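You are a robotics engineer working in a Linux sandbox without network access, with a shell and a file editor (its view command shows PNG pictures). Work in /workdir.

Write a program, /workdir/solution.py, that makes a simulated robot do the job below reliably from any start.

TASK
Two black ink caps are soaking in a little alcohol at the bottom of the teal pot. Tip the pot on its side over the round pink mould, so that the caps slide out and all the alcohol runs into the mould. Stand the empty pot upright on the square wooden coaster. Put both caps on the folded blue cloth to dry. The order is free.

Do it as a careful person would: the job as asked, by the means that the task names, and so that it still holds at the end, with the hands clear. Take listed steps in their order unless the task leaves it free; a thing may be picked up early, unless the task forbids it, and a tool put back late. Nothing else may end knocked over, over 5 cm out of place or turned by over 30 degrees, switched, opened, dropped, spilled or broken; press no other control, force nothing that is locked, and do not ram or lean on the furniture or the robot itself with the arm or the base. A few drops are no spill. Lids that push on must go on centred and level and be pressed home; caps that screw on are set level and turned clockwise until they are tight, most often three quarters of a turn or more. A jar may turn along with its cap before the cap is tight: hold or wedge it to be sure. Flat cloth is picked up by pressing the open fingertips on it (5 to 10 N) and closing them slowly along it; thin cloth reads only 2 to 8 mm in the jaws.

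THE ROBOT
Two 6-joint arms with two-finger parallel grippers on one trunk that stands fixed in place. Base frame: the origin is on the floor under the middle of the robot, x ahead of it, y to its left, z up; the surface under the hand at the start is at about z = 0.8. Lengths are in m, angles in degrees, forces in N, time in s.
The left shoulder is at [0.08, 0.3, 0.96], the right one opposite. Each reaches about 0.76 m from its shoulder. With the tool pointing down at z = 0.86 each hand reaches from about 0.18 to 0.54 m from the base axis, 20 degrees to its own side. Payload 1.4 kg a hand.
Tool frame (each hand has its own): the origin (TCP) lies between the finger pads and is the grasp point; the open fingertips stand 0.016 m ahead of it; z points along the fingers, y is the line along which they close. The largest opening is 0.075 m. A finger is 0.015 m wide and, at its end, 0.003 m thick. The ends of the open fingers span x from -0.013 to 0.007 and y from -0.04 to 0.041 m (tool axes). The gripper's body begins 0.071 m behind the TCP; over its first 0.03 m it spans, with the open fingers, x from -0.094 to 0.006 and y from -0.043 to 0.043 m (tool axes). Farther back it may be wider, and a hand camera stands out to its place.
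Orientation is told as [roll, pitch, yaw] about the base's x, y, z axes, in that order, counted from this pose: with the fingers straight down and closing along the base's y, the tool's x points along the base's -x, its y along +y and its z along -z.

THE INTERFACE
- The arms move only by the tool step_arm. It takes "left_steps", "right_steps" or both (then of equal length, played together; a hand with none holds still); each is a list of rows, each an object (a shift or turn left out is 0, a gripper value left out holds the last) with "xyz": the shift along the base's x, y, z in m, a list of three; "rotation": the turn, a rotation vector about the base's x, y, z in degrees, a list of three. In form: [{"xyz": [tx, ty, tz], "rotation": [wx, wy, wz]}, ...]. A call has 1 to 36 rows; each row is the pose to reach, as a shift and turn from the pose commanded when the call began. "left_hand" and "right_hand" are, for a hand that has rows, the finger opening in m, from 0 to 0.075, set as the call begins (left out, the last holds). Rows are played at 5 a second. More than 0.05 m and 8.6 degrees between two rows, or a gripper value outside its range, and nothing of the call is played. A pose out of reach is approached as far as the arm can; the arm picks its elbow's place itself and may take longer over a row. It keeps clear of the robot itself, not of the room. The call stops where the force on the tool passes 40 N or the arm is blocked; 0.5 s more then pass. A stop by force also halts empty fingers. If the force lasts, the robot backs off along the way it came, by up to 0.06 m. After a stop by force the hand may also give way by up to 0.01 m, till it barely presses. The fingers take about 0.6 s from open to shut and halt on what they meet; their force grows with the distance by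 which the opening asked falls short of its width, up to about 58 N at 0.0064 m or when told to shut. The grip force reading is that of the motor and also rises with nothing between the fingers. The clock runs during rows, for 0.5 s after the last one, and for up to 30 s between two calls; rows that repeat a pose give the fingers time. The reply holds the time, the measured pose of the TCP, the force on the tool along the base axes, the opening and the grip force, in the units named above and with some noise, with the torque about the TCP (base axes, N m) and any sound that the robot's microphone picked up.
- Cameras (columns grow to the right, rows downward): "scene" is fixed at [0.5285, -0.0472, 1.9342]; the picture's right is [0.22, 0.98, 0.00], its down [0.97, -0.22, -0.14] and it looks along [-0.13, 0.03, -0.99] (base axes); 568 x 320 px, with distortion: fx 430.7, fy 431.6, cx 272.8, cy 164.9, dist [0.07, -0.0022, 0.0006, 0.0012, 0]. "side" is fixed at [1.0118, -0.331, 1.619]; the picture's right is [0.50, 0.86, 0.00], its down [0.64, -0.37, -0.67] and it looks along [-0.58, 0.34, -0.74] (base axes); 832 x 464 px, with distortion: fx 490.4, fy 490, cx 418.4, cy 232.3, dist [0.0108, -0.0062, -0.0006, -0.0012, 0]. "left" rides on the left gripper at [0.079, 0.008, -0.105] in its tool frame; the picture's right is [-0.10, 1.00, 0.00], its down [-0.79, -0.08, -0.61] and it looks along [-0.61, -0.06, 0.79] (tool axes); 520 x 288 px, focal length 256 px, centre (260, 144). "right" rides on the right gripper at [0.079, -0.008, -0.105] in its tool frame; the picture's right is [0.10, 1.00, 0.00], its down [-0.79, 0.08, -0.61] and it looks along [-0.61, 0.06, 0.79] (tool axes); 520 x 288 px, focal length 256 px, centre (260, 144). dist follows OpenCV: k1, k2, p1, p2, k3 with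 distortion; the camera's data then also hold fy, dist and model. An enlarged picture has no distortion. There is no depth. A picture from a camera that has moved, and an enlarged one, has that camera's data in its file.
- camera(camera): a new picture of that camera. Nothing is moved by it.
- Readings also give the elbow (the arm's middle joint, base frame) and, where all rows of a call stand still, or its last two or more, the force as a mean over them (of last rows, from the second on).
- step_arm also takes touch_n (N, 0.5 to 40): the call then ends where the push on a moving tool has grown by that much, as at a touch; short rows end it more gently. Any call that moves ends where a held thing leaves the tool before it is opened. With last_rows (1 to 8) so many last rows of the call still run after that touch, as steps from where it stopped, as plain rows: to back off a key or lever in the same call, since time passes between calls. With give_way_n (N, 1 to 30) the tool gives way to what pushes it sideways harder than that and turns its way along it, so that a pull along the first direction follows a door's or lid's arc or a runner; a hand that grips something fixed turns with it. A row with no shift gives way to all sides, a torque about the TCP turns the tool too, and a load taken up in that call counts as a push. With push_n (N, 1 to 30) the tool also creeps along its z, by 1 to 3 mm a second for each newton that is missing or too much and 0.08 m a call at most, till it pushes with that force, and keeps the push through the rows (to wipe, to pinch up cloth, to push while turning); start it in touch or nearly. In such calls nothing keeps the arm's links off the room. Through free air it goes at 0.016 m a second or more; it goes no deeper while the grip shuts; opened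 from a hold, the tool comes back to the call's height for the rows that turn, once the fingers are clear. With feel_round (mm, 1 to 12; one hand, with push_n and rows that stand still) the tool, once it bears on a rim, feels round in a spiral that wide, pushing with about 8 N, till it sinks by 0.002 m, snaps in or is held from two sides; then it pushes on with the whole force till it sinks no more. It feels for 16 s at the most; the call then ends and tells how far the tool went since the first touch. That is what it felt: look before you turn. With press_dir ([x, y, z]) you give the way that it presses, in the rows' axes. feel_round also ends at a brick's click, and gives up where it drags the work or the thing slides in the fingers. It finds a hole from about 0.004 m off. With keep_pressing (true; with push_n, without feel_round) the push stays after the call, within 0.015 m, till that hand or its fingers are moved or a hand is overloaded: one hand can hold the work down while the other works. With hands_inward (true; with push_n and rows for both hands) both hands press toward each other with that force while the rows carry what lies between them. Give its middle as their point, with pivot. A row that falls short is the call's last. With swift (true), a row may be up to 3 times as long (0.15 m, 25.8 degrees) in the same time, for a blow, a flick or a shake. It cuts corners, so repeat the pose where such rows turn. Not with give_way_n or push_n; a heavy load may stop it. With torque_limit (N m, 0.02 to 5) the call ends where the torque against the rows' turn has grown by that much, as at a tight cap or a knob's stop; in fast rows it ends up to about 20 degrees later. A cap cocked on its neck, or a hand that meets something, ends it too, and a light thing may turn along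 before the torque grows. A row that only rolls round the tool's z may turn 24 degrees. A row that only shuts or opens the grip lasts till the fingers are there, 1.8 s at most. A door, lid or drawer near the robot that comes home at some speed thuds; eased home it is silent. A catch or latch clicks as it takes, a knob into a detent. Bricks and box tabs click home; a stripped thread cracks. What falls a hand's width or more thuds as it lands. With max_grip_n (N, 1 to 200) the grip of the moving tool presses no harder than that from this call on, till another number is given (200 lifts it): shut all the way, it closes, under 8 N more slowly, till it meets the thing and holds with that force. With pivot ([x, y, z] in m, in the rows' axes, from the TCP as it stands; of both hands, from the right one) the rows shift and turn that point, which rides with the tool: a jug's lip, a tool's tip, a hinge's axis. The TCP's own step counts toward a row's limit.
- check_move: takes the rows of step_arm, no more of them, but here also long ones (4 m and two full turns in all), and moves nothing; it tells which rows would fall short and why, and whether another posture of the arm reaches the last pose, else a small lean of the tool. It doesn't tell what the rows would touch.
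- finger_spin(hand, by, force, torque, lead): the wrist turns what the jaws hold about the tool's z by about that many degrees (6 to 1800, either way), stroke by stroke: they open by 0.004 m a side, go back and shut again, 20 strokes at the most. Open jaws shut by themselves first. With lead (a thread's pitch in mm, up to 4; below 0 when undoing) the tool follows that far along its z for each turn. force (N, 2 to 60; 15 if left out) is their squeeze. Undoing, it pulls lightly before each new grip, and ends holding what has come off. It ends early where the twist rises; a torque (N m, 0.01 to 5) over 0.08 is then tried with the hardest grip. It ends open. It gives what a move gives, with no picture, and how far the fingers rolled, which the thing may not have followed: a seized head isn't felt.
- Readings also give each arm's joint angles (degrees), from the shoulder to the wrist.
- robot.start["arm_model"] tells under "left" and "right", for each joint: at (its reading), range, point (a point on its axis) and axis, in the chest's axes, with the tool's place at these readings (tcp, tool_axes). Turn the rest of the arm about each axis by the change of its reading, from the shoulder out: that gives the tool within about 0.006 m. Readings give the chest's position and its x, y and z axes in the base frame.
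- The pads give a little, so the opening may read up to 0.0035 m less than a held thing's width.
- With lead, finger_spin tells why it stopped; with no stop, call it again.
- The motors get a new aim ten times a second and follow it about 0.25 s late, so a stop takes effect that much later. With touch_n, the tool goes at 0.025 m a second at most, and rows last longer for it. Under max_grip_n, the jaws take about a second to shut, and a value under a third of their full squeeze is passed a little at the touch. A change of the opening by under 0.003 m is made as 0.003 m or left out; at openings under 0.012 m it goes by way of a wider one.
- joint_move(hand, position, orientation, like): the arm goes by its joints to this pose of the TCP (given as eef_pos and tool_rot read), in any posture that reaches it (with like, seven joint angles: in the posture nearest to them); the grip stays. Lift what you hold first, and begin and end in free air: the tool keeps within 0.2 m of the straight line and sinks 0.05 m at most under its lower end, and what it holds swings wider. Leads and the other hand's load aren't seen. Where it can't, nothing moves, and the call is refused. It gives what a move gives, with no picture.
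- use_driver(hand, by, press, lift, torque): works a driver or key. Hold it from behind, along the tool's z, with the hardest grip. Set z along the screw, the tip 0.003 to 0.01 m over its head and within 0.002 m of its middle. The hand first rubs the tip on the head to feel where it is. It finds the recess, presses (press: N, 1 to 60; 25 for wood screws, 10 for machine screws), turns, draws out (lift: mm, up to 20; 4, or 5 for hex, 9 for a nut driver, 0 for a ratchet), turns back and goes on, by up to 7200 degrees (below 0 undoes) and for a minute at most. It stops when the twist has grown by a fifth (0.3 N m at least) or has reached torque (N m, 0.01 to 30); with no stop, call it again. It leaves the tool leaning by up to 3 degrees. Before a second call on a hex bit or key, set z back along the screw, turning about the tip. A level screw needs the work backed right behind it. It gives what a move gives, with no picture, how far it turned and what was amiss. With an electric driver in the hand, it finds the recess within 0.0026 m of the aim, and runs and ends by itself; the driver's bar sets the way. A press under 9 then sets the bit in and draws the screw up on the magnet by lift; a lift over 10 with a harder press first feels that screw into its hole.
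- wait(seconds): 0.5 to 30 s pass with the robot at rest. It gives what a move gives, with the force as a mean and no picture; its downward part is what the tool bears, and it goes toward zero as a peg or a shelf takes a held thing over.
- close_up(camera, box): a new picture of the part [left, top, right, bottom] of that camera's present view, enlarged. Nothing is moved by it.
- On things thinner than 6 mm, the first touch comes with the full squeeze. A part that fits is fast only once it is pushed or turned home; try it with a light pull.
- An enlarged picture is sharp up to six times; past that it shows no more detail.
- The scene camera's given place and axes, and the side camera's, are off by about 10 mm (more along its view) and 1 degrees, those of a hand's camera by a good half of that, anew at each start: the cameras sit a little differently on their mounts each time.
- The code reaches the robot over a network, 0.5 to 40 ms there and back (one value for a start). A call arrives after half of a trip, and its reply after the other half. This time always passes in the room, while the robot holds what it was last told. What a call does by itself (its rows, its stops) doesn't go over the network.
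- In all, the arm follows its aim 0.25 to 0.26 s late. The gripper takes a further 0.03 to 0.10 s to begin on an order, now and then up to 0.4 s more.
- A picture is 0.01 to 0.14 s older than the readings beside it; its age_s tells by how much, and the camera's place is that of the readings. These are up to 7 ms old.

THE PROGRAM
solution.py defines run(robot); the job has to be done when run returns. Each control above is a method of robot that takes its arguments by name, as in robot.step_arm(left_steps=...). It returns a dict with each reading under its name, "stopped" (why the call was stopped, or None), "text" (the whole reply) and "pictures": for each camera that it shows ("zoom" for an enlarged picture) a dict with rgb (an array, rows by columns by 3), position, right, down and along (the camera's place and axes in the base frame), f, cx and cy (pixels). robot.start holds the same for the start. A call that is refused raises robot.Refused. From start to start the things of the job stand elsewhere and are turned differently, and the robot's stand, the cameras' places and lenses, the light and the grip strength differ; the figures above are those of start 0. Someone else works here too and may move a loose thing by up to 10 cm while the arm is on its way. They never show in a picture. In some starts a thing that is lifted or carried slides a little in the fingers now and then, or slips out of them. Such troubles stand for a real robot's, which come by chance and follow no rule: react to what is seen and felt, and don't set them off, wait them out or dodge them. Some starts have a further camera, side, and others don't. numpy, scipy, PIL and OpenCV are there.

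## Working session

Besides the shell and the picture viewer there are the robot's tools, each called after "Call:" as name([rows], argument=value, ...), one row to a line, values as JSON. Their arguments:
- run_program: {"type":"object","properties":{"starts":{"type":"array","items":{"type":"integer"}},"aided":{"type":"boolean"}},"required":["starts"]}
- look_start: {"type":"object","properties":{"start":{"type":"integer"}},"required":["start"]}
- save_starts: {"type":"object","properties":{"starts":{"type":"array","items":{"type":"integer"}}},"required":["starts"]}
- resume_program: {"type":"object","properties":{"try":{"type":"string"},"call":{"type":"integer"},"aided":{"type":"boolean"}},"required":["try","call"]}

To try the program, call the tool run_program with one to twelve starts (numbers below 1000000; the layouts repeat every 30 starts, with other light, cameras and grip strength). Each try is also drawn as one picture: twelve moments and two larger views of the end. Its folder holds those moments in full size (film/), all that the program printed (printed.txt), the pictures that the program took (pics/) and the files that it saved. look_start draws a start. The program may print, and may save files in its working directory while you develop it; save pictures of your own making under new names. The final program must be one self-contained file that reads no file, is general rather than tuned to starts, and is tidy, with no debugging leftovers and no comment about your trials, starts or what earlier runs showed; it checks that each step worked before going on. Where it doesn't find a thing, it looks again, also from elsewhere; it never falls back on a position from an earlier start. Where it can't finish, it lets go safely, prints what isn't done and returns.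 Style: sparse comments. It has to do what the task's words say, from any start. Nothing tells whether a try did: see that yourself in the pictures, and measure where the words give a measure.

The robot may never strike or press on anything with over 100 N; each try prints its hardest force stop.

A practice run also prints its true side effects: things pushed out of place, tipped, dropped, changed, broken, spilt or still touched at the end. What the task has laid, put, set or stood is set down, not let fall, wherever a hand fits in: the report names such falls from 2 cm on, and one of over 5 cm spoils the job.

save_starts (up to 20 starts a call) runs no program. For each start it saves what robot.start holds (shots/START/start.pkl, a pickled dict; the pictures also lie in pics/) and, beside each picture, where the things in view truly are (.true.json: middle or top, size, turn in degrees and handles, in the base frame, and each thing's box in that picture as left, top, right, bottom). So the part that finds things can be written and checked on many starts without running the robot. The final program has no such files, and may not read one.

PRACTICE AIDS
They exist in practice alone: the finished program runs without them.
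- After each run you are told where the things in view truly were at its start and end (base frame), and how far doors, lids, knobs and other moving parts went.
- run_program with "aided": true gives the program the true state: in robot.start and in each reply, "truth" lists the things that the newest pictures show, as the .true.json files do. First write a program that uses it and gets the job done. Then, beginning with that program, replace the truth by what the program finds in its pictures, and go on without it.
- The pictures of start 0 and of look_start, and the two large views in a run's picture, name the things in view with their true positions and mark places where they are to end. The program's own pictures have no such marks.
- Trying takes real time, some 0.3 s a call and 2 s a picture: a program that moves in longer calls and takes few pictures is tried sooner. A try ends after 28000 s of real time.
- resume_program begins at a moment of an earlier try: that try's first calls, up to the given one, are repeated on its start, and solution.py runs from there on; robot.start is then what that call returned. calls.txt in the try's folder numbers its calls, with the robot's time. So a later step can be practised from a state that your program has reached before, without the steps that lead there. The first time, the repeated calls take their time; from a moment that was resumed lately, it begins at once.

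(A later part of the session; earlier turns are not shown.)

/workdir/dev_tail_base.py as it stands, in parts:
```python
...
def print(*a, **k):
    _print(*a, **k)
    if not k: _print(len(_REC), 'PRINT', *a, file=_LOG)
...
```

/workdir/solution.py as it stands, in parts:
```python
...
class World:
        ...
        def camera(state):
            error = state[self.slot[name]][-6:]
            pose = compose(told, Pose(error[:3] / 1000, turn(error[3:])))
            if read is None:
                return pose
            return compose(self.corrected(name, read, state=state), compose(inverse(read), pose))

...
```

Call:
run_program(starts=[150,151,152,153,154,155,156,157,158,159])

```text
start 150: the program ran to its end; ended at 456 s after 296 calls; force stops 0; side effects: none; picture: runs/040_start150/film.png
truly, at the start (base frame, m): tool pot middle [0.53, -0.05, 0.837], turned -90.0 degrees; coaster mould middle [0.466, 0.088, 0.807], turned -92.0 degrees; wooden coaster middle [0.565, -0.3, 0.806], turned 6.0 degrees; ink bottle cap middle [0.53, -0.063, 0.821], turned -90.0 degrees; folded cleaning cloth middle [0.468, 0.376, 0.81], turned -128.0 degrees; ink bottle cap middle [0.665, -0.346, 0.873], turned -86.0 degrees; white ink bottle middle [0.665, -0.346, 0.843], turned -86.0 degrees; mixing cup middle [0.665, 0.37, 0.833], turned -94.0 degrees; ink bottle cap middle [0.661, -0.401, 0.873], turned -71.0 degrees; teal ink bottle middle [0.661, -0.401, 0.843], turned -71.0 degrees; ink bottle cap middle [0.661, -0.458, 0.873], turned -70.0 degrees; blue ink bottle middle [0.661, -0.458, 0.843], turned -70.0 degrees; mixing cup middle [0.675, 0.455, 0.833], turned -108.0 degrees; ink bottle cap middle [0.663, -0.519, 0.873], turned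 -89.0 degrees; purple ink bottle middle [0.663, -0.519, 0.843], turned -89.0 degrees; red ink bottle middle [0.747, -0.373, 0.843], turned -89.0 degrees
truly, at the end (base frame, m): tool pot middle [0.564, -0.296, 0.849], turned -118.0 degrees; coaster mould middle [0.466, 0.088, 0.807], turned -92.0 degrees; wooden coaster middle [0.565, -0.3, 0.806], turned 6.0 degrees; ink bottle cap middle [0.482, 0.401, 0.829], turned 103.0 degrees; folded cleaning cloth middle [0.468, 0.376, 0.81], turned -128.0 degrees; ink bottle cap middle [0.463, 0.344, 0.829], turned 42.0 degrees; ink bottle cap middle [0.661, -0.458, 0.873], turned -70.0 degrees; ink bottle cap middle [0.661, -0.401, 0.873], turned -71.0 degrees; ink bottle cap middle [0.663, -0.519, 0.873], turned -89.0 degrees; blue ink bottle middle [0.661, -0.458, 0.843], turned -70.0 degrees; mixing cup middle [0.665, 0.37, 0.833], turned -94.0 degrees; mixing cup middle [0.675, 0.455, 0.833], turned -108.0 degrees; teal ink bottle middle [0.661, -0.401, 0.843], turned -71.0 degrees; ink bottle cap middle [0.665, -0.346, 0.873], turned -86.0 degrees; ink bottle cap middle [0.662, -0.576, 0.873], turned -106.0 degrees; purple ink bottle middle [0.663, -0.519, 0.843], turned -89.0 degrees
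truly, parts that move: drive socket turns from 0 (shut) to 360 (open) degrees: 0 at the start, 0 to 0 on the way, 0 at the end; turner switch turns from -12 (shut) to 12 (open) degrees: -12 at the start, -12 to -12 on the way, -12 at the end
Done.

start 151: the program ran to its end; ended at 450 s after 295 calls; force stops 0; side effects: none; picture: runs/040_start151/film.png
truly, at the start (base frame, m): tool pot middle [0.43, -0.05, 0.837], turned -90.0 degrees; coaster mould middle [0.411, 0.06, 0.807], turned -178.0 degrees; wooden coaster middle [0.444, -0.211, 0.806], turned 172.0 degrees; folded cleaning cloth middle [0.38, 0.387, 0.81], turned -47.0 degrees; ink bottle cap middle [0.565, -0.346, 0.873], turned -86.0 degrees; white ink bottle middle [0.565, -0.346, 0.843], turned -86.0 degrees; mixing cup middle [0.565, 0.37, 0.833], turned -94.0 degrees; ink bottle cap middle [0.561, -0.401, 0.873], turned -71.0 degrees; teal ink bottle middle [0.561, -0.401, 0.843], turned -71.0 degrees; ink bottle cap middle [0.561, -0.458, 0.873], turned -70.0 degrees; blue ink bottle middle [0.561, -0.458, 0.843], turned -70.0 degrees; mixing cup middle [0.575, 0.455, 0.833], turned -108.0 degrees; red ink bottle middle [0.647, -0.373, 0.843], turned -89.0 degrees; ink bottle cap middle [0.563, -0.519, 0.873], turned -89.0 degrees; ink bottle cap middle [0.646, -0.429, 0.873], turned -69.0 degrees; purple ink bottle middle [0.563, -0.519, 0.843], turned -89.0 degrees
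truly, at the end (base frame, m): tool pot middle [0.448, -0.205, 0.849], turned -124.0 degrees; coaster mould middle [0.411, 0.06, 0.807], turned -178.0 degrees; wooden coaster middle [0.444, -0.211, 0.806], turned 172.0 degrees; ink bottle cap middle [0.378, 0.408, 0.829], turned -55.0 degrees; folded cleaning cloth middle [0.38, 0.387, 0.81], turned -47.0 degrees; ink bottle cap middle [0.378, 0.352, 0.829], turned 111.0 degrees; ink bottle cap middle [0.561, -0.458, 0.873], turned -70.0 degrees; ink bottle cap middle [0.561, -0.401, 0.873], turned -71.0 degrees; ink bottle cap middle [0.563, -0.519, 0.873], turned -89.0 degrees; blue ink bottle middle [0.561, -0.458, 0.843], turned -70.0 degrees; ink bottle cap middle [0.565, -0.346, 0.873], turned -86.0 degrees; teal ink bottle middle [0.561, -0.401, 0.843], turned -71.0 degrees; ink bottle cap middle [0.562, -0.576, 0.873], turned -106.0 degrees; purple ink bottle middle [0.563, -0.519, 0.843], turned -89.0 degrees; white ink bottle middle [0.565, -0.346, 0.843], turned -86.0 degrees; mixing cup middle [0.575, 0.455, 0.833], turned -108.0 degrees
truly, parts that move: drive socket turns from 0 (shut) to 360 (open) degrees: 0 at the start, 0 to 0 on the way, 0 at the end; turner switch turns from -12 (shut) to 12 (open) degrees: -12 at the start, -12 to -12 on the way, -12 at the end
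Done.

start 152: the program ran to its end; ended at 449 s after 283 calls; force stops 0; side effects: none; picture: runs/040_start152/film.png
truly, at the start (base frame, m): tool pot middle [0.48, -0.05, 0.837], turned -90.0 degrees; coaster mould middle [0.403, 0.089, 0.807], turned -5.0 degrees; wooden coaster middle [0.483, -0.204, 0.806], turned -1.0 degrees; ink bottle cap middle [0.48, -0.063, 0.821], turned -90.0 degrees; folded cleaning cloth middle [0.407, 0.316, 0.81], turned -1.0 degrees; ink bottle cap middle [0.48, -0.037, 0.821], turned -90.0 degrees; ink bottle cap middle [0.615, -0.346, 0.873], turned -86.0 degrees; white ink bottle middle [0.615, -0.346, 0.843], turned -86.0 degrees; ink bottle cap middle [0.611, -0.401, 0.873], turned -71.0 degrees; mixing cup middle [0.615, 0.37, 0.833], turned -94.0 degrees; teal ink bottle middle [0.611, -0.401, 0.843], turned -71.0 degrees; ink bottle cap middle [0.611, -0.458, 0.873], turned -70.0 degrees; blue ink bottle middle [0.611, -0.458, 0.843], turned -70.0 degrees; mixing cup middle [0.625, 0.455, 0.833], turned -108.0 degrees; pink ink bottle middle [0.612, -0.576, 0.843], turned -106.0 degrees; turner switch middle [0.75, 0.254, 0.941], turned to -12.0 degrees (shut -12.0, open 12.0)
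truly, at the end (base frame, m): tool pot middle [0.489, -0.2, 0.849], turned -109.0 degrees; coaster mould middle [0.403, 0.089, 0.807], turned -5.0 degrees; wooden coaster middle [0.483, -0.204, 0.806], turned -1.0 degrees; ink bottle cap middle [0.4, 0.338, 0.829], turned 111.0 degrees; folded cleaning cloth middle [0.407, 0.316, 0.81], turned -1.0 degrees; ink bottle cap middle [0.406, 0.283, 0.829], turned 99.0 degrees; ink bottle cap middle [0.611, -0.458, 0.873], turned -70.0 degrees; ink bottle cap middle [0.611, -0.401, 0.873], turned -71.0 degrees; ink bottle cap middle [0.613, -0.519, 0.873], turned -89.0 degrees; blue ink bottle middle [0.611, -0.458, 0.843], turned -70.0 degrees; ink bottle cap middle [0.615, -0.346, 0.873], turned -86.0 degrees; teal ink bottle middle [0.611, -0.401, 0.843], turned -71.0 degrees; ink bottle cap middle [0.612, -0.576, 0.873], turned -106.0 degrees; purple ink bottle middle [0.613, -0.519, 0.843], turned -89.0 degrees; white ink bottle middle [0.615, -0.346, 0.843], turned -86.0 degrees; mixing cup middle [0.625, 0.455, 0.833], turned -108.0 degrees
truly, parts that move: turner switch turns from -12 (shut) to 12 (open) degrees: -12 at the start, -12 to -12 on the way, -12 at the end; drive socket turns from 0 (shut) to 360 (open) degrees: 0 at the start, 0 to 0 on the way, 0 at the end
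Setback: the cap is not where it was.
Done.

start 153: the program ran to its end; ended at 454 s after 295 calls; force stops 0; side effects: none; picture: runs/040_start153/film.png
truly, at the start (base frame, m): tool pot middle [0.53, -0.1, 0.837], turned -90.0 degrees; coaster mould middle [0.46, 0.006, 0.807], turned -3.0 degrees; wooden coaster middle [0.475, -0.245, 0.806], turned 103.0 degrees; ink bottle cap middle [0.53, -0.113, 0.821], turned -90.0 degrees; folded cleaning cloth middle [0.477, 0.246, 0.81], turned 14.0 degrees; ink bottle cap middle [0.53, -0.087, 0.821], turned -90.0 degrees; mixing cup middle [0.665, 0.32, 0.833], turned -94.0 degrees; ink bottle cap middle [0.665, -0.396, 0.873], turned -86.0 degrees; white ink bottle middle [0.665, -0.396, 0.843], turned -86.0 degrees; mixing cup middle [0.675, 0.405, 0.833], turned -108.0 degrees; ink bottle cap middle [0.661, -0.451, 0.873], turned -71.0 degrees; teal ink bottle middle [0.661, -0.451, 0.843], turned -71.0 degrees; ink bottle cap middle [0.661, -0.508, 0.873], turned -70.0 degrees; blue ink bottle middle [0.661, -0.508, 0.843], turned -70.0 degrees; red ink bottle middle [0.747, -0.423, 0.843], turned -89.0 degrees; ink bottle cap middle [0.663, -0.569, 0.873], turned -89.0 degrees
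truly, at the end (base frame, m): tool pot middle [0.479, -0.246, 0.849], turned -92.0 degrees; coaster mould middle [0.459, 0.006, 0.807], turned -3.0 degrees; wooden coaster middle [0.475, -0.245, 0.806], turned 103.0 degrees; ink bottle cap middle [0.476, 0.223, 0.837], turned -79.0 degrees; folded cleaning cloth middle [0.477, 0.246, 0.81], turned 14.0 degrees; ink bottle cap middle [0.473, 0.268, 0.829], turned 14.0 degrees; ink bottle cap middle [0.661, -0.451, 0.873], turned -71.0 degrees; ink bottle cap middle [0.661, -0.508, 0.873], turned -70.0 degrees; ink bottle cap middle [0.665, -0.396, 0.873], turned -86.0 degrees; teal ink bottle middle [0.661, -0.451, 0.843], turned -71.0 degrees; blue ink bottle middle [0.661, -0.508, 0.843], turned -70.0 degrees; white ink bottle middle [0.665, -0.396, 0.843], turned -86.0 degrees; ink bottle cap middle [0.663, -0.569, 0.873], turned -89.0 degrees; purple ink bottle middle [0.663, -0.569, 0.843], turned -89.0 degrees; mixing cup middle [0.675, 0.405, 0.833], turned -108.0 degrees; ink bottle cap middle [0.662, -0.626, 0.873], turned -106.0 degrees
truly, parts that move: drive socket turns from 0 (shut) to 360 (open) degrees: 0 at the start, 0 to 0 on the way, 0 at the end; turner switch turns from -12 (shut) to 12 (open) degrees: -12 at the start, -12 to -12 on the way, -12 at the end
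Done.

start 154: the program ran to its end; ended at 603 s after 367 calls; force stops 0; side effects: none; picture: runs/040_start154/film.png
truly, at the start (base frame, m): tool pot middle [0.43, -0.05, 0.837], turned -90.0 degrees; coaster mould middle [0.385, 0.065, 0.807], turned -16.0 degrees; wooden coaster middle [0.382, -0.251, 0.806], turned -168.0 degrees; ink bottle cap middle [0.43, -0.063, 0.821], turned -90.0 degrees; folded cleaning cloth middle [0.354, 0.322, 0.81], turned -49.0 degrees; ink bottle cap middle [0.43, -0.037, 0.821], turned -90.0 degrees; ink bottle cap middle [0.565, -0.346, 0.873], turned -86.0 degrees; white ink bottle middle [0.565, -0.346, 0.843], turned -86.0 degrees; mixing cup middle [0.565, 0.37, 0.833], turned -94.0 degrees; teal ink bottle middle [0.561, -0.401, 0.843], turned -71.0 degrees; blue ink bottle middle [0.561, -0.458, 0.843], turned -70.0 degrees; mixing cup middle [0.575, 0.455, 0.833], turned -108.0 degrees; red ink bottle middle [0.647, -0.373, 0.843], turned -89.0 degrees; ink bottle cap middle [0.563, -0.519, 0.873], turned -89.0 degrees; purple ink bottle middle [0.563, -0.519, 0.843], turned -89.0 degrees; turner switch middle [0.7, 0.254, 0.941], turned to -12.0 degrees (shut -12.0, open 12.0)
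truly, at the end (base frame, m): tool pot middle [0.387, -0.249, 0.849], turned -126.0 degrees; coaster mould middle [0.384, 0.065, 0.807], turned -16.0 degrees; wooden coaster middle [0.382, -0.251, 0.806], turned -168.0 degrees; ink bottle cap middle [0.347, 0.345, 0.837], turned 37.0 degrees; folded cleaning cloth middle [0.354, 0.322, 0.81], turned -49.0 degrees; ink bottle cap middle [0.347, 0.291, 0.829], turned -163.0 degrees; ink bottle cap middle [0.561, -0.458, 0.873], turned -70.0 degrees; ink bottle cap middle [0.563, -0.519, 0.873], turned -89.0 degrees; blue ink bottle middle [0.561, -0.458, 0.843], turned -70.0 degrees; ink bottle cap middle [0.565, -0.346, 0.873], turned -86.0 degrees; teal ink bottle middle [0.561, -0.401, 0.843], turned -71.0 degrees; ink bottle cap middle [0.562, -0.576, 0.873], turned -106.0 degrees; purple ink bottle middle [0.563, -0.519, 0.843], turned -89.0 degrees; white ink bottle middle [0.565, -0.346, 0.843], turned -86.0 degrees; mixing cup middle [0.575, 0.455, 0.833], turned -108.0 degrees; mixing cup middle [0.565, 0.37, 0.833], turned -94.0 degrees
truly, parts that move: turner switch turns from -12 (shut) to 12 (open) degrees: -12 at the start, -12 to -12 on the way, -12 at the end; drive socket turns from 0 (shut) to 360 (open) degrees: 0 at the start, 0 to 0 on the way, 0 at the end
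Setback: something slipped out of the right hand.
Setback: the fingers did not get a good hold of the cap.
Done.

start 155: the program ran to its end; ended at 419 s after 269 calls; force stops 0; side effects: none; picture: runs/040_start155/film.png
truly, at the start (base frame, m): tool pot middle [0.48, -0.1, 0.837], turned -90.0 degrees; coaster mould middle [0.48, 0.012, 0.807], turned 105.0 degrees; wooden coaster middle [0.415, -0.238, 0.806], turned -13.0 degrees; ink bottle cap middle [0.48, -0.113, 0.821], turned -90.0 degrees; folded cleaning cloth middle [0.381, 0.33, 0.81], turned 95.0 degrees; ink bottle cap middle [0.48, -0.087, 0.821], turned -90.0 degrees; mixing cup middle [0.615, 0.32, 0.833], turned -94.0 degrees; ink bottle cap middle [0.615, -0.396, 0.873], turned -86.0 degrees; white ink bottle middle [0.615, -0.396, 0.843], turned -86.0 degrees; ink bottle cap middle [0.611, -0.451, 0.873], turned -71.0 degrees; mixing cup middle [0.625, 0.405, 0.833], turned -108.0 degrees; teal ink bottle middle [0.611, -0.451, 0.843], turned -71.0 degrees; ink bottle cap middle [0.611, -0.508, 0.873], turned -70.0 degrees; blue ink bottle middle [0.611, -0.508, 0.843], turned -70.0 degrees; red ink bottle middle [0.697, -0.423, 0.843], turned -89.0 degrees; ink bottle cap middle [0.613, -0.569, 0.873], turned -89.0 degrees
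truly, at the end (base frame, m): tool pot middle [0.421, -0.238, 0.849], turned -130.0 degrees; coaster mould middle [0.48, 0.012, 0.807], turned 105.0 degrees; wooden coaster middle [0.415, -0.238, 0.806], turned -13.0 degrees; ink bottle cap middle [0.368, 0.353, 0.829], turned 107.0 degrees; folded cleaning cloth middle [0.381, 0.33, 0.81], turned 95.0 degrees; ink bottle cap middle [0.386, 0.299, 0.829], turned 87.0 degrees; ink bottle cap middle [0.611, -0.451, 0.873], turned -71.0 degrees; ink bottle cap middle [0.611, -0.508, 0.873], turned -70.0 degrees; ink bottle cap middle [0.615, -0.396, 0.873], turned -86.0 degrees; teal ink bottle middle [0.611, -0.451, 0.843], turned -71.0 degrees; blue ink bottle middle [0.611, -0.508, 0.843], turned -70.0 degrees; white ink bottle middle [0.615, -0.396, 0.843], turned -86.0 degrees; ink bottle cap middle [0.613, -0.569, 0.873], turned -89.0 degrees; mixing cup middle [0.625, 0.405, 0.833], turned -108.0 degrees; purple ink bottle middle [0.613, -0.569, 0.843], turned -89.0 degrees; ink bottle cap middle [0.612, -0.626, 0.873], turned -106.0 degrees
truly, parts that move: drive socket turns from 0 (shut) to 360 (open) degrees: 0 at the start, 0 to 0 on the way, 0 at the end; turner switch turns from -12 (shut) to 12 (open) degrees: -12 at the start, -12 to -12 on the way, -12 at the end
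Done.

start 156: the program ran to its end; ended at 474 s after 293 calls; force stops 0; side effects: none; picture: runs/040_start156/film.png
truly, at the start (base frame, m): tool pot middle [0.48, -0.1, 0.837], turned -90.0 degrees; coaster mould middle [0.463, 0.071, 0.807], turned -155.0 degrees; wooden coaster middle [0.432, -0.258, 0.806], turned 20.0 degrees; ink bottle cap middle [0.48, -0.113, 0.821], turned -90.0 degrees; folded cleaning cloth middle [0.409, 0.272, 0.81], turned 179.0 degrees; ink bottle cap middle [0.48, -0.087, 0.821], turned -90.0 degrees; mixing cup middle [0.615, 0.32, 0.833], turned -94.0 degrees; ink bottle cap middle [0.615, -0.396, 0.873], turned -86.0 degrees; white ink bottle middle [0.615, -0.396, 0.843], turned -86.0 degrees; mixing cup middle [0.625, 0.405, 0.833], turned -108.0 degrees; ink bottle cap middle [0.611, -0.451, 0.873], turned -71.0 degrees; teal ink bottle middle [0.611, -0.451, 0.843], turned -71.0 degrees; ink bottle cap middle [0.611, -0.508, 0.873], turned -70.0 degrees; blue ink bottle middle [0.611, -0.508, 0.843], turned -70.0 degrees; red ink bottle middle [0.697, -0.423, 0.843], turned -89.0 degrees; ink bottle cap middle [0.613, -0.569, 0.873], turned -89.0 degrees
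truly, at the end (base frame, m): tool pot middle [0.436, -0.254, 0.849], turned -136.0 degrees; coaster mould middle [0.462, 0.071, 0.807], turned -156.0 degrees; wooden coaster middle [0.432, -0.258, 0.806], turned 20.0 degrees; ink bottle cap middle [0.406, 0.291, 0.829], turned 103.0 degrees; folded cleaning cloth middle [0.409, 0.272, 0.81], turned 178.0 degrees; ink bottle cap middle [0.42, 0.236, 0.829], turned 28.0 degrees; ink bottle cap middle [0.611, -0.451, 0.873], turned -71.0 degrees; ink bottle cap middle [0.611, -0.508, 0.873], turned -70.0 degrees; ink bottle cap middle [0.615, -0.396, 0.873], turned -86.0 degrees; teal ink bottle middle [0.611, -0.451, 0.843], turned -71.0 degrees; blue ink bottle middle [0.611, -0.508, 0.843], turned -70.0 degrees; white ink bottle middle [0.615, -0.396, 0.843], turned -86.0 degrees; ink bottle cap middle [0.613, -0.569, 0.873], turned -89.0 degrees; purple ink bottle middle [0.613, -0.569, 0.843], turned -89.0 degrees; mixing cup middle [0.625, 0.405, 0.833], turned -108.0 degrees; ink bottle cap middle [0.612, -0.626, 0.873], turned -106.0 degrees
truly, parts that move: drive socket turns from 0 (shut) to 360 (open) degrees: 0 at the start, 0 to 0 on the way, 0 at the end; turner switch turns from -12 (shut) to 12 (open) degrees: -12 at the start, -12 to -12 on the way, -12 at the end
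Done.

start 157: the program ran to its end; ended at 402 s after 263 calls; force stops 0; side effects: none; picture: runs/040_start157/film.png
truly, at the start (base frame, m): tool pot middle [0.53, -0.05, 0.837], turned -90.0 degrees; coaster mould middle [0.517, 0.076, 0.807], turned 117.0 degrees; wooden coaster middle [0.53, -0.189, 0.806], turned 72.0 degrees; folded cleaning cloth middle [0.459, 0.399, 0.81], turned -13.0 degrees; ink bottle cap middle [0.665, -0.346, 0.873], turned -86.0 degrees; white ink bottle middle [0.665, -0.346, 0.843], turned -86.0 degrees; mixing cup middle [0.665, 0.37, 0.833], turned -94.0 degrees; ink bottle cap middle [0.661, -0.401, 0.873], turned -71.0 degrees; teal ink bottle middle [0.661, -0.401, 0.843], turned -71.0 degrees; ink bottle cap middle [0.661, -0.458, 0.873], turned -70.0 degrees; blue ink bottle middle [0.661, -0.458, 0.843], turned -70.0 degrees; mixing cup middle [0.675, 0.455, 0.833], turned -108.0 degrees; ink bottle cap middle [0.663, -0.519, 0.873], turned -89.0 degrees; purple ink bottle middle [0.663, -0.519, 0.843], turned -89.0 degrees; red ink bottle middle [0.747, -0.373, 0.843], turned -89.0 degrees; ink bottle cap middle [0.746, -0.429, 0.873], turned -69.0 degrees
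truly, at the end (base frame, m): tool pot middle [0.532, -0.185, 0.849], turned -112.0 degrees; coaster mould middle [0.516, 0.077, 0.807], turned 118.0 degrees; wooden coaster middle [0.53, -0.189, 0.806], turned 72.0 degrees; ink bottle cap middle [0.469, 0.366, 0.829], turned -121.0 degrees; folded cleaning cloth middle [0.459, 0.399, 0.81], turned -13.0 degrees; ink bottle cap middle [0.465, 0.42, 0.837], turned 22.0 degrees; ink bottle cap middle [0.661, -0.458, 0.873], turned -70.0 degrees; mixing cup middle [0.665, 0.37, 0.833], turned -94.0 degrees; ink bottle cap middle [0.661, -0.401, 0.873], turned -71.0 degrees; mixing cup middle [0.675, 0.455, 0.833], turned -108.0 degrees; ink bottle cap middle [0.663, -0.519, 0.873], turned -89.0 degrees; blue ink bottle middle [0.661, -0.458, 0.843], turned -70.0 degrees; teal ink bottle middle [0.661, -0.401, 0.843], turned -71.0 degrees; ink bottle cap middle [0.665, -0.346, 0.873], turned -86.0 degrees; ink bottle cap middle [0.662, -0.576, 0.873], turned -106.0 degrees; purple ink bottle middle [0.663, -0.519, 0.843], turned -89.0 degrees
truly, parts that move: drive socket turns from 0 (shut) to 360 (open) degrees: 0 at the start, 0 to 0 on the way, 0 at the end; turner switch turns from -12 (shut) to 12 (open) degrees: -12 at the start, -12 to -12 on the way, -12 at the end
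Done.

start 158: the program ran to its end; ended at 550 s after 392 calls; force stops 1, the hardest at 40 N; side effects: none; picture: runs/040_start158/film.png
truly, at the start (base frame, m): tool pot middle [0.53, -0.05, 0.837], turned -90.0 degrees; coaster mould middle [0.439, 0.124, 0.807], turned 11.0 degrees; wooden coaster middle [0.515, -0.288, 0.806], turned 54.0 degrees; ink bottle cap middle [0.53, -0.063, 0.821], turned -90.0 degrees; folded cleaning cloth middle [0.48, 0.376, 0.81], turned 113.0 degrees; ink bottle cap middle [0.53, -0.037, 0.821], turned -90.0 degrees; ink bottle cap middle [0.665, -0.346, 0.873], turned -86.0 degrees; white ink bottle middle [0.665, -0.346, 0.843], turned -86.0 degrees; ink bottle cap middle [0.661, -0.401, 0.873], turned -71.0 degrees; mixing cup middle [0.665, 0.37, 0.833], turned -94.0 degrees; teal ink bottle middle [0.661, -0.401, 0.843], turned -71.0 degrees; ink bottle cap middle [0.661, -0.458, 0.873], turned -70.0 degrees; blue ink bottle middle [0.661, -0.458, 0.843], turned -70.0 degrees; mixing cup middle [0.675, 0.455, 0.833], turned -108.0 degrees; ink bottle cap middle [0.663, -0.519, 0.873], turned -89.0 degrees; purple ink bottle middle [0.663, -0.519, 0.843], turned -89.0 degrees
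truly, at the end (base frame, m): tool pot middle [0.52, -0.29, 0.849], turned -127.0 degrees; coaster mould middle [0.439, 0.124, 0.807], turned 11.0 degrees; wooden coaster middle [0.515, -0.288, 0.806], turned 54.0 degrees; ink bottle cap middle [0.477, 0.397, 0.829], turned 80.0 degrees; folded cleaning cloth middle [0.48, 0.376, 0.81], turned 113.0 degrees; ink bottle cap middle [0.461, 0.341, 0.829], turned -53.0 degrees; ink bottle cap middle [0.661, -0.458, 0.873], turned -70.0 degrees; ink bottle cap middle [0.661, -0.401, 0.873], turned -71.0 degrees; ink bottle cap middle [0.663, -0.519, 0.873], turned -89.0 degrees; blue ink bottle middle [0.661, -0.458, 0.843], turned -70.0 degrees; ink bottle cap middle [0.665, -0.346, 0.873], turned -86.0 degrees; teal ink bottle middle [0.661, -0.401, 0.843], turned -71.0 degrees; purple ink bottle middle [0.663, -0.519, 0.843], turned -89.0 degrees; ink bottle cap middle [0.662, -0.576, 0.873], turned -106.0 degrees; white ink bottle middle [0.665, -0.346, 0.843], turned -86.0 degrees; pink ink bottle middle [0.662, -0.576, 0.843], turned -106.0 degrees
truly, parts that move: drive socket turns from 0 (shut) to 360 (open) degrees: 0 at the start, 0 to 0 on the way, 0 at the end; turner switch turns from -12 (shut) to 12 (open) degrees: -12 at the start, -12 to -12 on the way, -12 at the end
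Setback: stopped in row 2 (right hand): the force on the tool passed its limit at 40 N (the readings are from after the stop); the commanded pose is now the measured one.
Done.

start 159: the program ran to its end; ended at 421 s after 268 calls; force stops 0; side effects: none; picture: runs/040_start159/film.png
truly, at the start (base frame, m): tool pot middle [0.53, -0.1, 0.837], turned -90.0 degrees; coaster mould middle [0.453, 0.027, 0.807], turned 163.0 degrees; wooden coaster middle [0.456, -0.22, 0.806], turned 153.0 degrees; ink bottle cap middle [0.53, -0.113, 0.821], turned -90.0 degrees; folded cleaning cloth middle [0.45, 0.259, 0.81], turned 103.0 degrees; ink bottle cap middle [0.53, -0.087, 0.821], turned -90.0 degrees; mixing cup middle [0.665, 0.32, 0.833], turned -94.0 degrees; ink bottle cap middle [0.665, -0.396, 0.873], turned -86.0 degrees; white ink bottle middle [0.665, -0.396, 0.843], turned -86.0 degrees; mixing cup middle [0.675, 0.405, 0.833], turned -108.0 degrees; ink bottle cap middle [0.661, -0.451, 0.873], turned -71.0 degrees; teal ink bottle middle [0.661, -0.451, 0.843], turned -71.0 degrees; ink bottle cap middle [0.661, -0.508, 0.873], turned -70.0 degrees; blue ink bottle middle [0.661, -0.508, 0.843], turned -70.0 degrees; red ink bottle middle [0.747, -0.423, 0.843], turned -89.0 degrees; ink bottle cap middle [0.663, -0.569, 0.873], turned -89.0 degrees
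truly, at the end (base frame, m): tool pot middle [0.458, -0.218, 0.849], turned -110.0 degrees; coaster mould middle [0.455, 0.029, 0.807], turned 164.0 degrees; wooden coaster middle [0.456, -0.22, 0.806], turned 153.0 degrees; ink bottle cap middle [0.443, 0.227, 0.829], turned -166.0 degrees; folded cleaning cloth middle [0.45, 0.259, 0.81], turned 103.0 degrees; ink bottle cap middle [0.452, 0.28, 0.829], turned -158.0 degrees; ink bottle cap middle [0.661, -0.451, 0.873], turned -71.0 degrees; ink bottle cap middle [0.661, -0.508, 0.873], turned -70.0 degrees; ink bottle cap middle [0.665, -0.396, 0.873], turned -86.0 degrees; mixing cup middle [0.675, 0.405, 0.833], turned -108.0 degrees; teal ink bottle middle [0.661, -0.451, 0.843], turned -71.0 degrees; blue ink bottle middle [0.661, -0.508, 0.843], turned -70.0 degrees; ink bottle cap middle [0.663, -0.569, 0.873], turned -89.0 degrees; white ink bottle middle [0.665, -0.396, 0.843], turned -86.0 degrees; mixing cup middle [0.665, 0.32, 0.833], turned -94.0 degrees; sponge middle [0.67, 0.56, 0.816]
truly, parts that move: drive socket turns from 0 (shut) to 360 (open) degrees: 0 at the start, 0 to 0 on the way, 0 at the end; turner switch turns from -12 (shut) to 12 (open) degrees: -12 at the start, -12 to -12 on the way, -12 at the end
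Done.
```

```bash
cd /workdir; cat src/e_pot.py; python3 - <<'E'
L=[l.split() for l in open('runs/040_start158/calls.txt')]
print(' '.join(f"{l[0]}:{l[1]}{l[3][0]}" for l in L[38:260]))
E
ls runs/040_start158/pics | grep -v json | tr '\n' ' ' | sed 's/.png//g'
```

```text
# ---------------------------------------------------------------- the pot

GRIP_LEAN, GRIP_HEIGHT, POT_FORCE = 63, 0.058, 35
CARRY = 0.012
TILTS = np.array([0, 15, 30, 42, 54, 64, 72, 79, 86, 93, 102, 110, 115, 119, 123, 127.0])
DRY_TILT, FLOW_TILTS, CAPS_TILT, LIP_BEFORE_MIDDLE = 55, (65, 90), 95, 0.018
FRESH_HOLD = Pose(UP * GRIP_HEIGHT, about("y", -GRIP_LEAN) @ DOWN)
POT_POINTS = np.vstack([prism(POT_R, 0, POT_H, 12), prism(POT_R, 0.025, 0.05, 8)])


class PotHand:
    """Takes, tips and stands the pot with one arm."""

    def __init__(self, world, arm, watch):
        self.world, self.arm, self.watch = world, arm, watch
        self.hold, self.tilted = FRESH_HOLD, []

    @property
    def pot(self):
        return compose(self.arm.pose, inverse(self.hold))

    @property
    def points(self):
        return np.vstack([POT_POINTS, apply(self.hold, hand_outline(2 * POT_R))])

    @property
    def slid(self):
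        return self.hold.p[2] > POT_H

    def tool(self, pot):
        return compose(pot, self.hold)

    def upright(self, xy, level):
        """The pot's pose at a place, turned to suit the arm and what lies about."""
        start = shoulder(self.arm.side)
        offsets = np.arange(-60, 61, 4.0)
        r = about("z", np.degrees(np.arctan2(xy[1] - start[1], xy[0] - start[0])) + offsets)
        pots = Pose(np.tile(on_table(xy, level), (len(r), 1)), r)
        tools = self.tool(pots)
        behind = HAND[HAND[:, 2] < -0.08]
        cost = np.square(offsets / 40)
        for back in (0, 0.04, 0.07):
            poses = shifted(tools, -back * r[..., 0])
            cost += self.arm.strain(poses) + penalty(self.world.headroom(poses, behind), 0.01, 0.003)
        return pick(pots, cost.argmin())

    def take(self):
        world, arm = self.world, self.arm
        start = self.upright(world.place("pot"), world.level("pot"))
        ahead = start.r[:, 0]

        def before(back, rise):
            pot = Pose(on_table(world.place("pot"), world.level("pot")), start.r)
            return shifted(self.tool(pot), rise * UP - back * ahead)

        arm.travel(before(0.085, 0.04))
        for back, rise in ((0.085, 0.025), (0.065, 0.008), (0.04, 0.002)):
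            arm.creep(before(back, rise), step=0.02, within=0.003)
            if "pot" not in world.look(arm.hand, ["pot"])[1] or gap(world.place("pot"), start.p) > 0.02:
                raise Setback("the pot is not where it was")
        arm.settle(before(0.04, 0.002), 0.0015)
        arm.creep(before(0, 0), step=0.014)
        if not arm.grip(POT_FORCE, [(0.06, 0.072)]):
            raise Setback("the fingers missed the pot")
        world.lifted.add("pot")
        self.hold = compose(inverse(Pose(on_table(world.place("pot"), world.level("pot")), start.r)), arm.pose)
        self.check_hold()

    def check_hold(self):
        """See how the pot sits in the fingers now."""
        view, _ = self.world.shoot(self.arm.hand)
        pot = self.pot
        fit = fit_held_pot(view, pot, self.arm.pose)
        if fit.cover > 0.25:
            self.hold = compose(inverse(fit.pose), self.arm.pose)

    def carry(self, goal, caps_in_mould):
        """Bring the pot over a place, as low as what lies on the way allows."""
        start = self.pot
        start = Pose(start.p, turn(np.degrees(np.cross(start.r[:, 2], UP))) @ start.r)
        way = [between(start, goal, share) for share in np.linspace(0, 1, 12)]
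        height = max(pot.p[2] - self.world.headroom(pot, self.points, caps_in_mould) for pot in way) + CARRY + 0.004
        way = [Pose(np.r_[pot.p[:2], height], pot.r) for pot in way]
        self.arm.settle(self.tool(way[0]), 0.005, 5)
        for pot in way[4::4] + way[-1:]:
            self.check_hold()
            self.arm.follow([self.tool(pot)], step=0.015, angle=4)
        self.arm.settle(self.tool(way[-1]), 0.004)

    def tipped(self, tilt, heading, spin, caps_in_mould=False):
        """Pot poses with the lip over the mould, as low as pot and hand allow, and the lip's heights."""
        toward = about("z", heading)
        r = toward @ about("y", tilt)
        lip = on_table(self.world.place("mould")) - LIP_BEFORE_MIDDLE * toward[..., 0]
        pot = Pose(lip - r @ [POT_R, 0, POT_H], r @ about("z", spin))
        height = CARRY - self.world.headroom(pot, self.points, caps_in_mould)
        return shifted(pot, height[..., None] * UP), height

    def plan(self):
        """Heading and spin for each tilt: the smoothest way within reach that keeps the lip low, and its cost."""
        angles = np.arange(-180, 180, 5.0)
        heading, spin = np.meshgrid(angles, angles, indexing="ij")
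        moves = list(zip(*grid(range(-2, 3), range(-2, 3))))
        total, choices, last = 0, [], None
        for tilt in TILTS:
            pot, height = self.tipped(tilt, heading, spin)
            tool = self.tool(pot)
            joints = self.arm.joints(tool)
            if last is not None:
                options = [np.roll(total, m, (0, 1)) + np.square((joints - np.roll(last, m, (0, 1))) / 20).sum(-1)
                           + 0.03 * np.dot(m, m) for m in moves]
                choices.append(np.argmin(options, 0))
                total = np.min(options, 0)
            total = total + self.arm.strain(tool) + 0.3 * self.arm.strain(shifted(tool, 0.03 * UP))
            total += (tilt > 75) * np.square(height / 0.02)
            last = joints
        i = np.array(np.unravel_index(total.argmin(), total.shape))
        way = [angles[i]]
        for choice in choices[::-1]:
            i = (i - moves[choice[tuple(i)]]) % len(angles)
            way.append(angles[i])
        way = np.unwrap(way[::-1], period=360, axis=0)
        way[1:-1] = (way[:-2] + 2 * way[1:-1] + way[2:]) / 4
        return np.column_stack([TILTS, way]), total.min()

    def pour(self, caps_in_mould):
        """Tip the pot out and right it again; False if mould or pot shifted before anything could run."""
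        world, arm = self.world, self.arm
        planned = world.place("mould")
        steps = self.plan()[0]
        self.carry(self.tipped(*steps[0])[0], caps_in_mould)
        # No halt while the alcohol runs: a slow trickle can creep back along the pot's wall.
        halts = np.flatnonzero((TILTS < FLOW_TILTS[0]) | (TILTS > FLOW_TILTS[1]))
        for last, k in zip(np.r_[-1, halts], halts):
            step, dry = steps[k], TILTS[k] < DRY_TILT
            way = [self.tool(self.tipped(*stage, caps_in_mould)[0]) for stage in steps[last + 1:k + 1]]
            arm.follow(way, step=0.008, angle=4 if TILTS[k] < CAPS_TILT else 1.5)
            self.tilted = steps[:k + 1]
            if k % 2 == 0:
                self.check_hold()
            if dry and k % 2 == 0:
                self.watch("mould")
                if self.slid or gap(world.place("mould"), planned) > 0.015:
                    self.right(planned)
                    return False
            arm.settle(self.tool(self.tipped(*step, caps_in_mould)[0]), 0.004, 2)
        world.call("wait", seconds=2)
        arm.creep(self.tool(shifted(self.tipped(*steps[-1], True)[0], 0.01 * UP)), within=0.005)
        world.call("wait", seconds=1)
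        self.right(planned)
        return True

    def right(self, around):
        """Go back through the tilts, clear of caps that stand in the mould."""
        offset = np.r_[around - self.world.place("mould"), 0.008]
        while len(self.tilted):
            steps, self.tilted = self.tilted[:-4:-1], self.tilted[:-3]
            self.arm.follow([self.tool(shifted(self.tipped(*step, True)[0], offset)) for step in steps], 0.015, 5)

    def stand(self, xy, level):
        """Set the pot down at the place that it hangs over, and draw the hand back."""
        arm = self.arm
        self.check_hold()
        pot = self.upright(xy, level)
        arm.creep(self.tool(shifted(pot, 0.005 * UP)), step=0.008)
        for _ in range(5):
            height = self.pot.p[2]
            arm.follow([self.tool(shifted(pot, -0.004 * UP))], step=0.003)
            if self.pot.p[2] > height - 0.001 and height < pot.p[2] + 0.007:
                return self.let_go()
        raise Setback("the pot does not come to stand")

    def let_go(self):
        arm = self.arm
        if "pot" in self.world.lifted:
            self.world.put("pot", self.pot.p)
        arm.fingers(OPEN)
        self.world.lifted.discard("pot")
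        self.hold, self.tilted = FRESH_HOLD, []
        back = -unit(arm.pose.r[:, 2] * [1, 1, 0])
        arm.creep(shifted(arm.pose, 0.06 * back + 0.025 * UP), step=0.022, within=0.01)
39:68.0c 40:68.3c 41:74.2s 42:75.8s 43:77.3s 44:78.3w 45:78.3c 46:80.0s 47:81.5s 48:82.6w 49:82.6c 50:84.2s 51:85.7s 52:86.7w 53:86.7c 54:88.0s 55:89.1s 56:90.2s 57:91.3s 58:92.8s 59:94.5s 60:96.1s 61:98.4s 62:99.4w 63:99.4c 64:102.3s 65:103.5s 66:104.5s 67:105.6w 68:105.6c 69:108.0s 70:109.0w 71:109.0c 72:111.5s 73:112.6w 74:112.6c 75:114.8s 76:115.9s 77:117.0s 78:118.1s 79:119.2s 80:120.2w 81:120.2c 82:120.6c 83:120.9c 84:121.0c 85:122.9s 86:124.0s 87:125.7s 88:126.7w 89:126.7c 90:126.8c 91:127.0c 92:127.0c 93:128.3s 94:129.8s 95:131.0s 96:132.1s 97:133.6s 98:134.6w 99:134.6c 100:134.7c 101:134.9c 102:135.0c 103:137.2s 104:140.1s 105:142.6s 106:143.6w 107:143.6c 108:146.3s 109:148.2s 110:149.2w 111:149.2c 112:150.6s 113:151.7s 114:153.4s 115:154.5s 116:156.1s 117:157.1w 118:157.1c 119:158.7s 120:161.2w 121:162.5s 122:163.8s 123:165.3w 124:166.8s 125:168.9s 126:169.7s 127:171.2w 128:174.5s 129:177.3s 130:179.0s 131:184.8s 132:188.7s 133:189.8s 134:190.8w 135:190.9c 136:192.1s 137:193.1w 138:193.1c 139:194.4s 140:195.5w 141:195.5c 142:196.7s 143:197.8s 144:198.8w 145:198.8c 146:199.3c 147:199.5c 148:199.6c 149:201.5s 150:203.4s 151:204.4w 152:204.4c 153:204.6c 154:204.8c 155:204.9c 156:206.3s 157:207.4s 158:208.9s 159:210.1s 160:211.2s 161:212.7s 162:213.7w 163:213.7c 164:213.8c 165:213.9c 166:214.1c 167:215.6s 168:217.1s 169:220.0s 170:221.1s 171:223.6s 172:224.6w 173:224.7c 174:225.9s 175:228.2s 176:229.3s 177:230.4s 178:232.1s 179:233.1w 180:233.1c 181:234.4s 182:235.9s 183:237.0s 184:238.1s 185:239.6s 186:240.6w 187:240.6c 188:242.0s 189:243.1s 190:244.6s 191:245.7s 192:248.2w 193:249.6s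 194:250.5s 195:251.8s 196:253.3w 197:254.8s 198:257.1s 199:259.4s 200:261.5s 201:264.2s 202:265.9s 203:267.5s 204:268.5w 205:268.5c 206:271.9s 207:272.9w 208:272.9c 209:276.3s 210:277.3w 211:277.3c 212:280.1s 213:281.2s 214:281.2c 215:281.4c 216:282.6w 217:282.6c 218:282.7c 219:283.2c 220:283.6c 221:285.0s 222:286.5s 223:287.8s 224:289.1s 225:290.4s 226:292.1s 227:293.7s 228:296.0s 229:297.9s 230:300.0s 231:301.9s 232:304.6s 233:305.6w 234:305.6c 235:306.1c 236:306.7c 237:308.9s 238:308.9c 239:309.4c 240:313.8s 241:315.5s 242:316.5w 243:316.5c 244:318.2s 245:319.9s 246:321.0w 247:321.0c 248:322.7s 249:324.2s 250:325.3s 251:326.3w 252:326.3c 253:327.5s 254:329.1s 255:330.6s 256:332.1s 257:334.6s 258:335.6w 259:335.6c 260:337.1s
000_left 000_right 000_scene 000_side 004_scene 005_side 008_scene 009_side 011_left 014_scene 015_side 017_left 020_scene 021_side 023_left 024_left 029_scene 030_side 032_right 035_scene 036_side 038_right 041_scene 042_side 044_right 045_right 048_scene 049_side 055_right 060_right 065_right 077_right 083_right 086_right 090_right 098_right 099_left 100_scene 101_side 106_right 107_left 108_scene 109_side 117_right 118_left 119_scene 120_side 126_right 130_right 138_right 159_right 162_right 165_right 170_right 171_left 172_scene 173_side 177_right 178_left 179_scene 180_side 188_right 189_left 190_scene 191_side 198_right 206_right 214_right 234_right 237_right 240_right 244_scene 245_side 247_left 248_scene 249_side 250_right 265_right 266_scene 267_side 269_scene 270_side 274_right 278_right 284_right 291_right 296_right 300_right 303_right 305_scene 306_side 308_left 309_scene 310_side 311_right 323_right 327_left 330_left 334_left 356_left 357_scene 358_side 373_left 376_left 379_left 383_left 386_left 408_left 409_scene 410_side 424_left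 428_left 431_scene 432_side 
```

View /workdir/runs/040_start158/film.png

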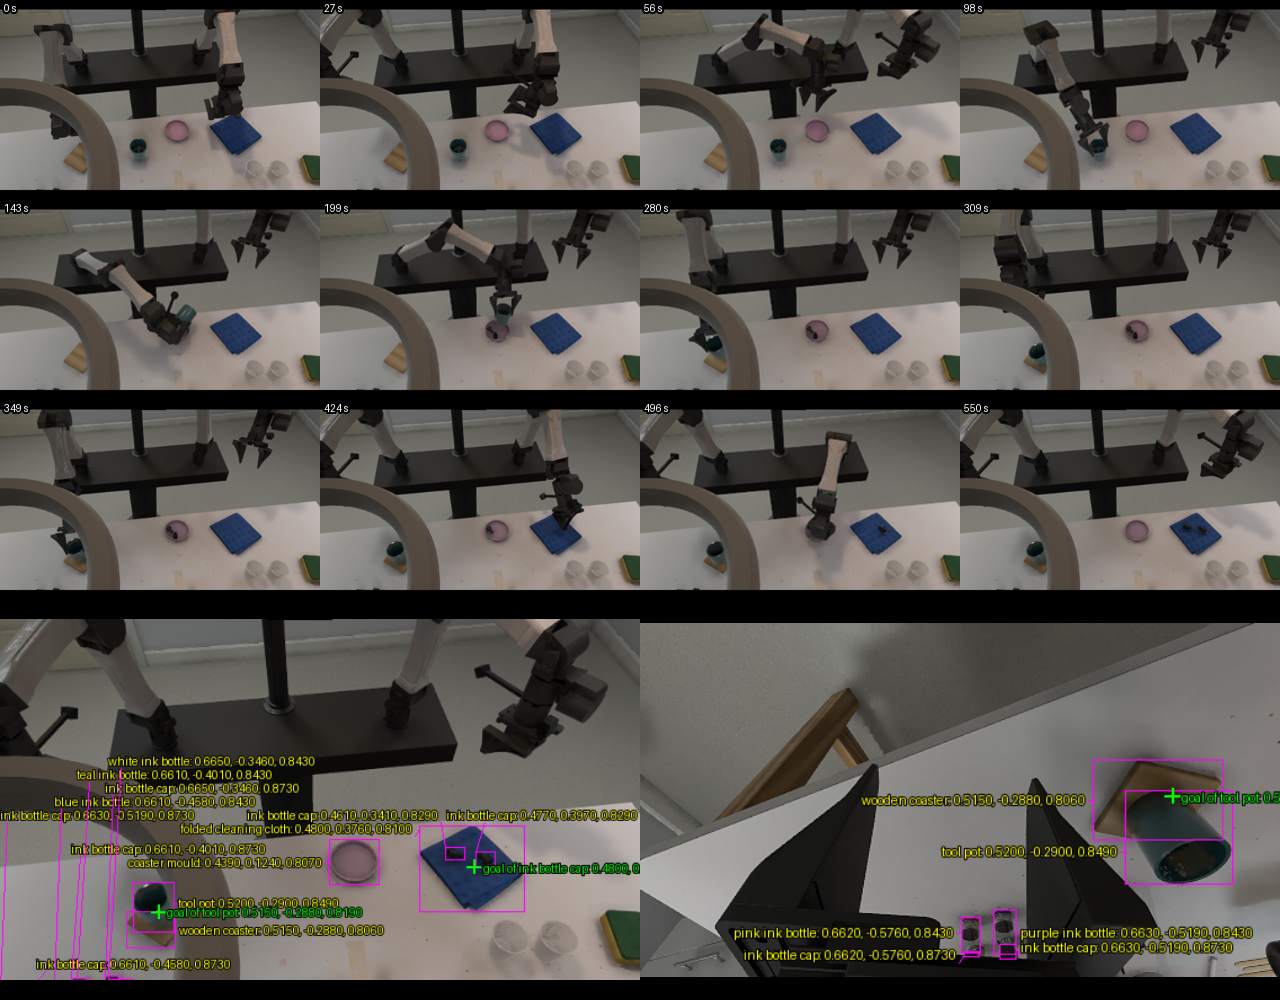

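```bash
cd /workdir; cat > look_tcp.py <<'E'
import cv2, numpy as np
def run(robot):
    T = np.array(robot.start['right_eef_pos'])
    ims = []
    for cam in ('side', 'scene'):
        try: p = robot.camera(camera=cam)['pictures'][cam]
        except robot.Refused: continue
        d = T - np.array(p['position']); z = d @ p['along']
        u, v = p['cx'] + p['f'] * (d @ p['right']) / z, p['cy'] + p['f'] * (d @ p['down']) / z
        s = 0.3 * p['f'] / z; h, w = p['rgb'].shape[:2]
        o = robot.close_up(camera=cam, box=[int(max(u - s, 0)), int(max(v - .62 * s, 0)), int(min(u + s, w)), int(min(v + .62 * s, h))])
        ims.append(cv2.resize(o['pictures']['zoom']['rgb'], (600, 372)))
    ims.append(cv2.resize(robot.camera(camera='left')['pictures']['left']['rgb'], (672, 372)))
    cv2.imwrite('z.jpg', np.hstack(ims)[..., ::-1])
    print(robot.start['text'][:900])
E
cp look_tcp.py solution.py
```

```text
(no output)
```

Call:
resume_program(try="040_start158", call=125)

```text
start 158: the program ran to its end; ended at 169 s after 5 calls; force stops 0; side effects: tool pot tipped; tool pot is still touched; picture: runs/041_start158/film.png
truly, at the start (base frame, m): tool pot middle [0.53, -0.05, 0.837], turned -90.0 degrees; coaster mould middle [0.439, 0.124, 0.807], turned 11.0 degrees; wooden coaster middle [0.515, -0.288, 0.806], turned 54.0 degrees; ink bottle cap middle [0.53, -0.063, 0.821], turned -90.0 degrees; folded cleaning cloth middle [0.48, 0.376, 0.81], turned 113.0 degrees; ink bottle cap middle [0.53, -0.037, 0.821], turned -90.0 degrees; ink bottle cap middle [0.665, -0.346, 0.873], turned -86.0 degrees; white ink bottle middle [0.665, -0.346, 0.843], turned -86.0 degrees; ink bottle cap middle [0.661, -0.401, 0.873], turned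 -71.0 degrees; mixing cup middle [0.665, 0.37, 0.833], turned -94.0 degrees; teal ink bottle middle [0.661, -0.401, 0.843], turned -71.0 degrees; ink bottle cap middle [0.661, -0.458, 0.873], turned -70.0 degrees; blue ink bottle middle [0.661, -0.458, 0.843], turned -70.0 degrees; mixing cup middle [0.675, 0.455, 0.833], turned -108.0 degrees; ink bottle cap middle [0.663, -0.519, 0.873], turned -89.0 degrees; purple ink bottle middle [0.663, -0.519, 0.843], turned -89.0 degrees
truly, at the end (base frame, m): tool pot middle [0.392, 0.143, 0.867], turned -132.0 degrees; coaster mould middle [0.439, 0.124, 0.807], turned 11.0 degrees; wooden coaster middle [0.515, -0.288, 0.806], turned 54.0 degrees; ink bottle cap middle [0.465, 0.112, 0.816], turned 11.0 degrees; folded cleaning cloth middle [0.48, 0.376, 0.81], turned 113.0 degrees; ink bottle cap middle [0.438, 0.096, 0.813], turned -93.0 degrees; mixing cup middle [0.665, 0.37, 0.833], turned -94.0 degrees; cup turner middle [0.799, 0.133, 0.869], turned -90.0 degrees; drive socket middle [0.8, 0.203, 0.896], turned to 0.0 degrees (shut 0.0, open 360.0); turner switch middle [0.8, 0.254, 0.941], turned to -12.0 degrees (shut -12.0, open 12.0); mixing cup middle [0.675, 0.455, 0.833], turned -108.0 degrees; turner arm middle [0.8, 0.045, 0.896], turned 90.0 degrees
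truly, parts that move: drive socket turns from 0 (shut) to 360 (open) degrees: 0 at the start, 0 to 0 on the way, 0 at the end; turner switch turns from -12 (shut) to 12 (open) degrees: -12 at the start, -12 to -12 on the way, -12 at the end
time_s: 168.9
left_eef_pos: [0.2748, 0.4405, 1.0225]
left_tool_rot: [10.8, -37.4, -51.9]
left_wrist_force: [0.5, -0.3, 0.9]
left_mean force: [0.5, -0.1, 0.08]
left_moment: [0.04, -0.01, 0.04]
left_gripper_width: 0.075
left_gripper_force: 0.1
left_joint angles: [-48.7, -10.6, 0.0, 106.9, 78.3, 51.7, -95.1]
left_elbow: [0.0411, 0.2779, 1.219]
right_eef_pos: [0.4202, 0.1518, 0.8996]
right_tool_rot: [24.7, 45.1, -32.3]
right_wrist_force: [-16.5, -10.1, -3.8]
right_mean force: [-9.29, -6.31, -1.56]
right_moment: [0.16, -0.03, -0.02]
right_gripper_width: 0.0663
right_gripper_force: 34.5
right_joint angles: [36.0, 75.3, 0.0, 23.9, 67.6, 41.2, 84.7]
right_elbow: [0.283, -0.1379, 1.0271]
right joints allow a turn about the tool's z of: [30.0, 0.0]
chest position: [0.0002, 0.0001, 0.9601]
chest axes: [[1.0, 0.0, 0.0], [0.0, 1.0, 0.0], [0.0, 0.0, 1.0]]
```

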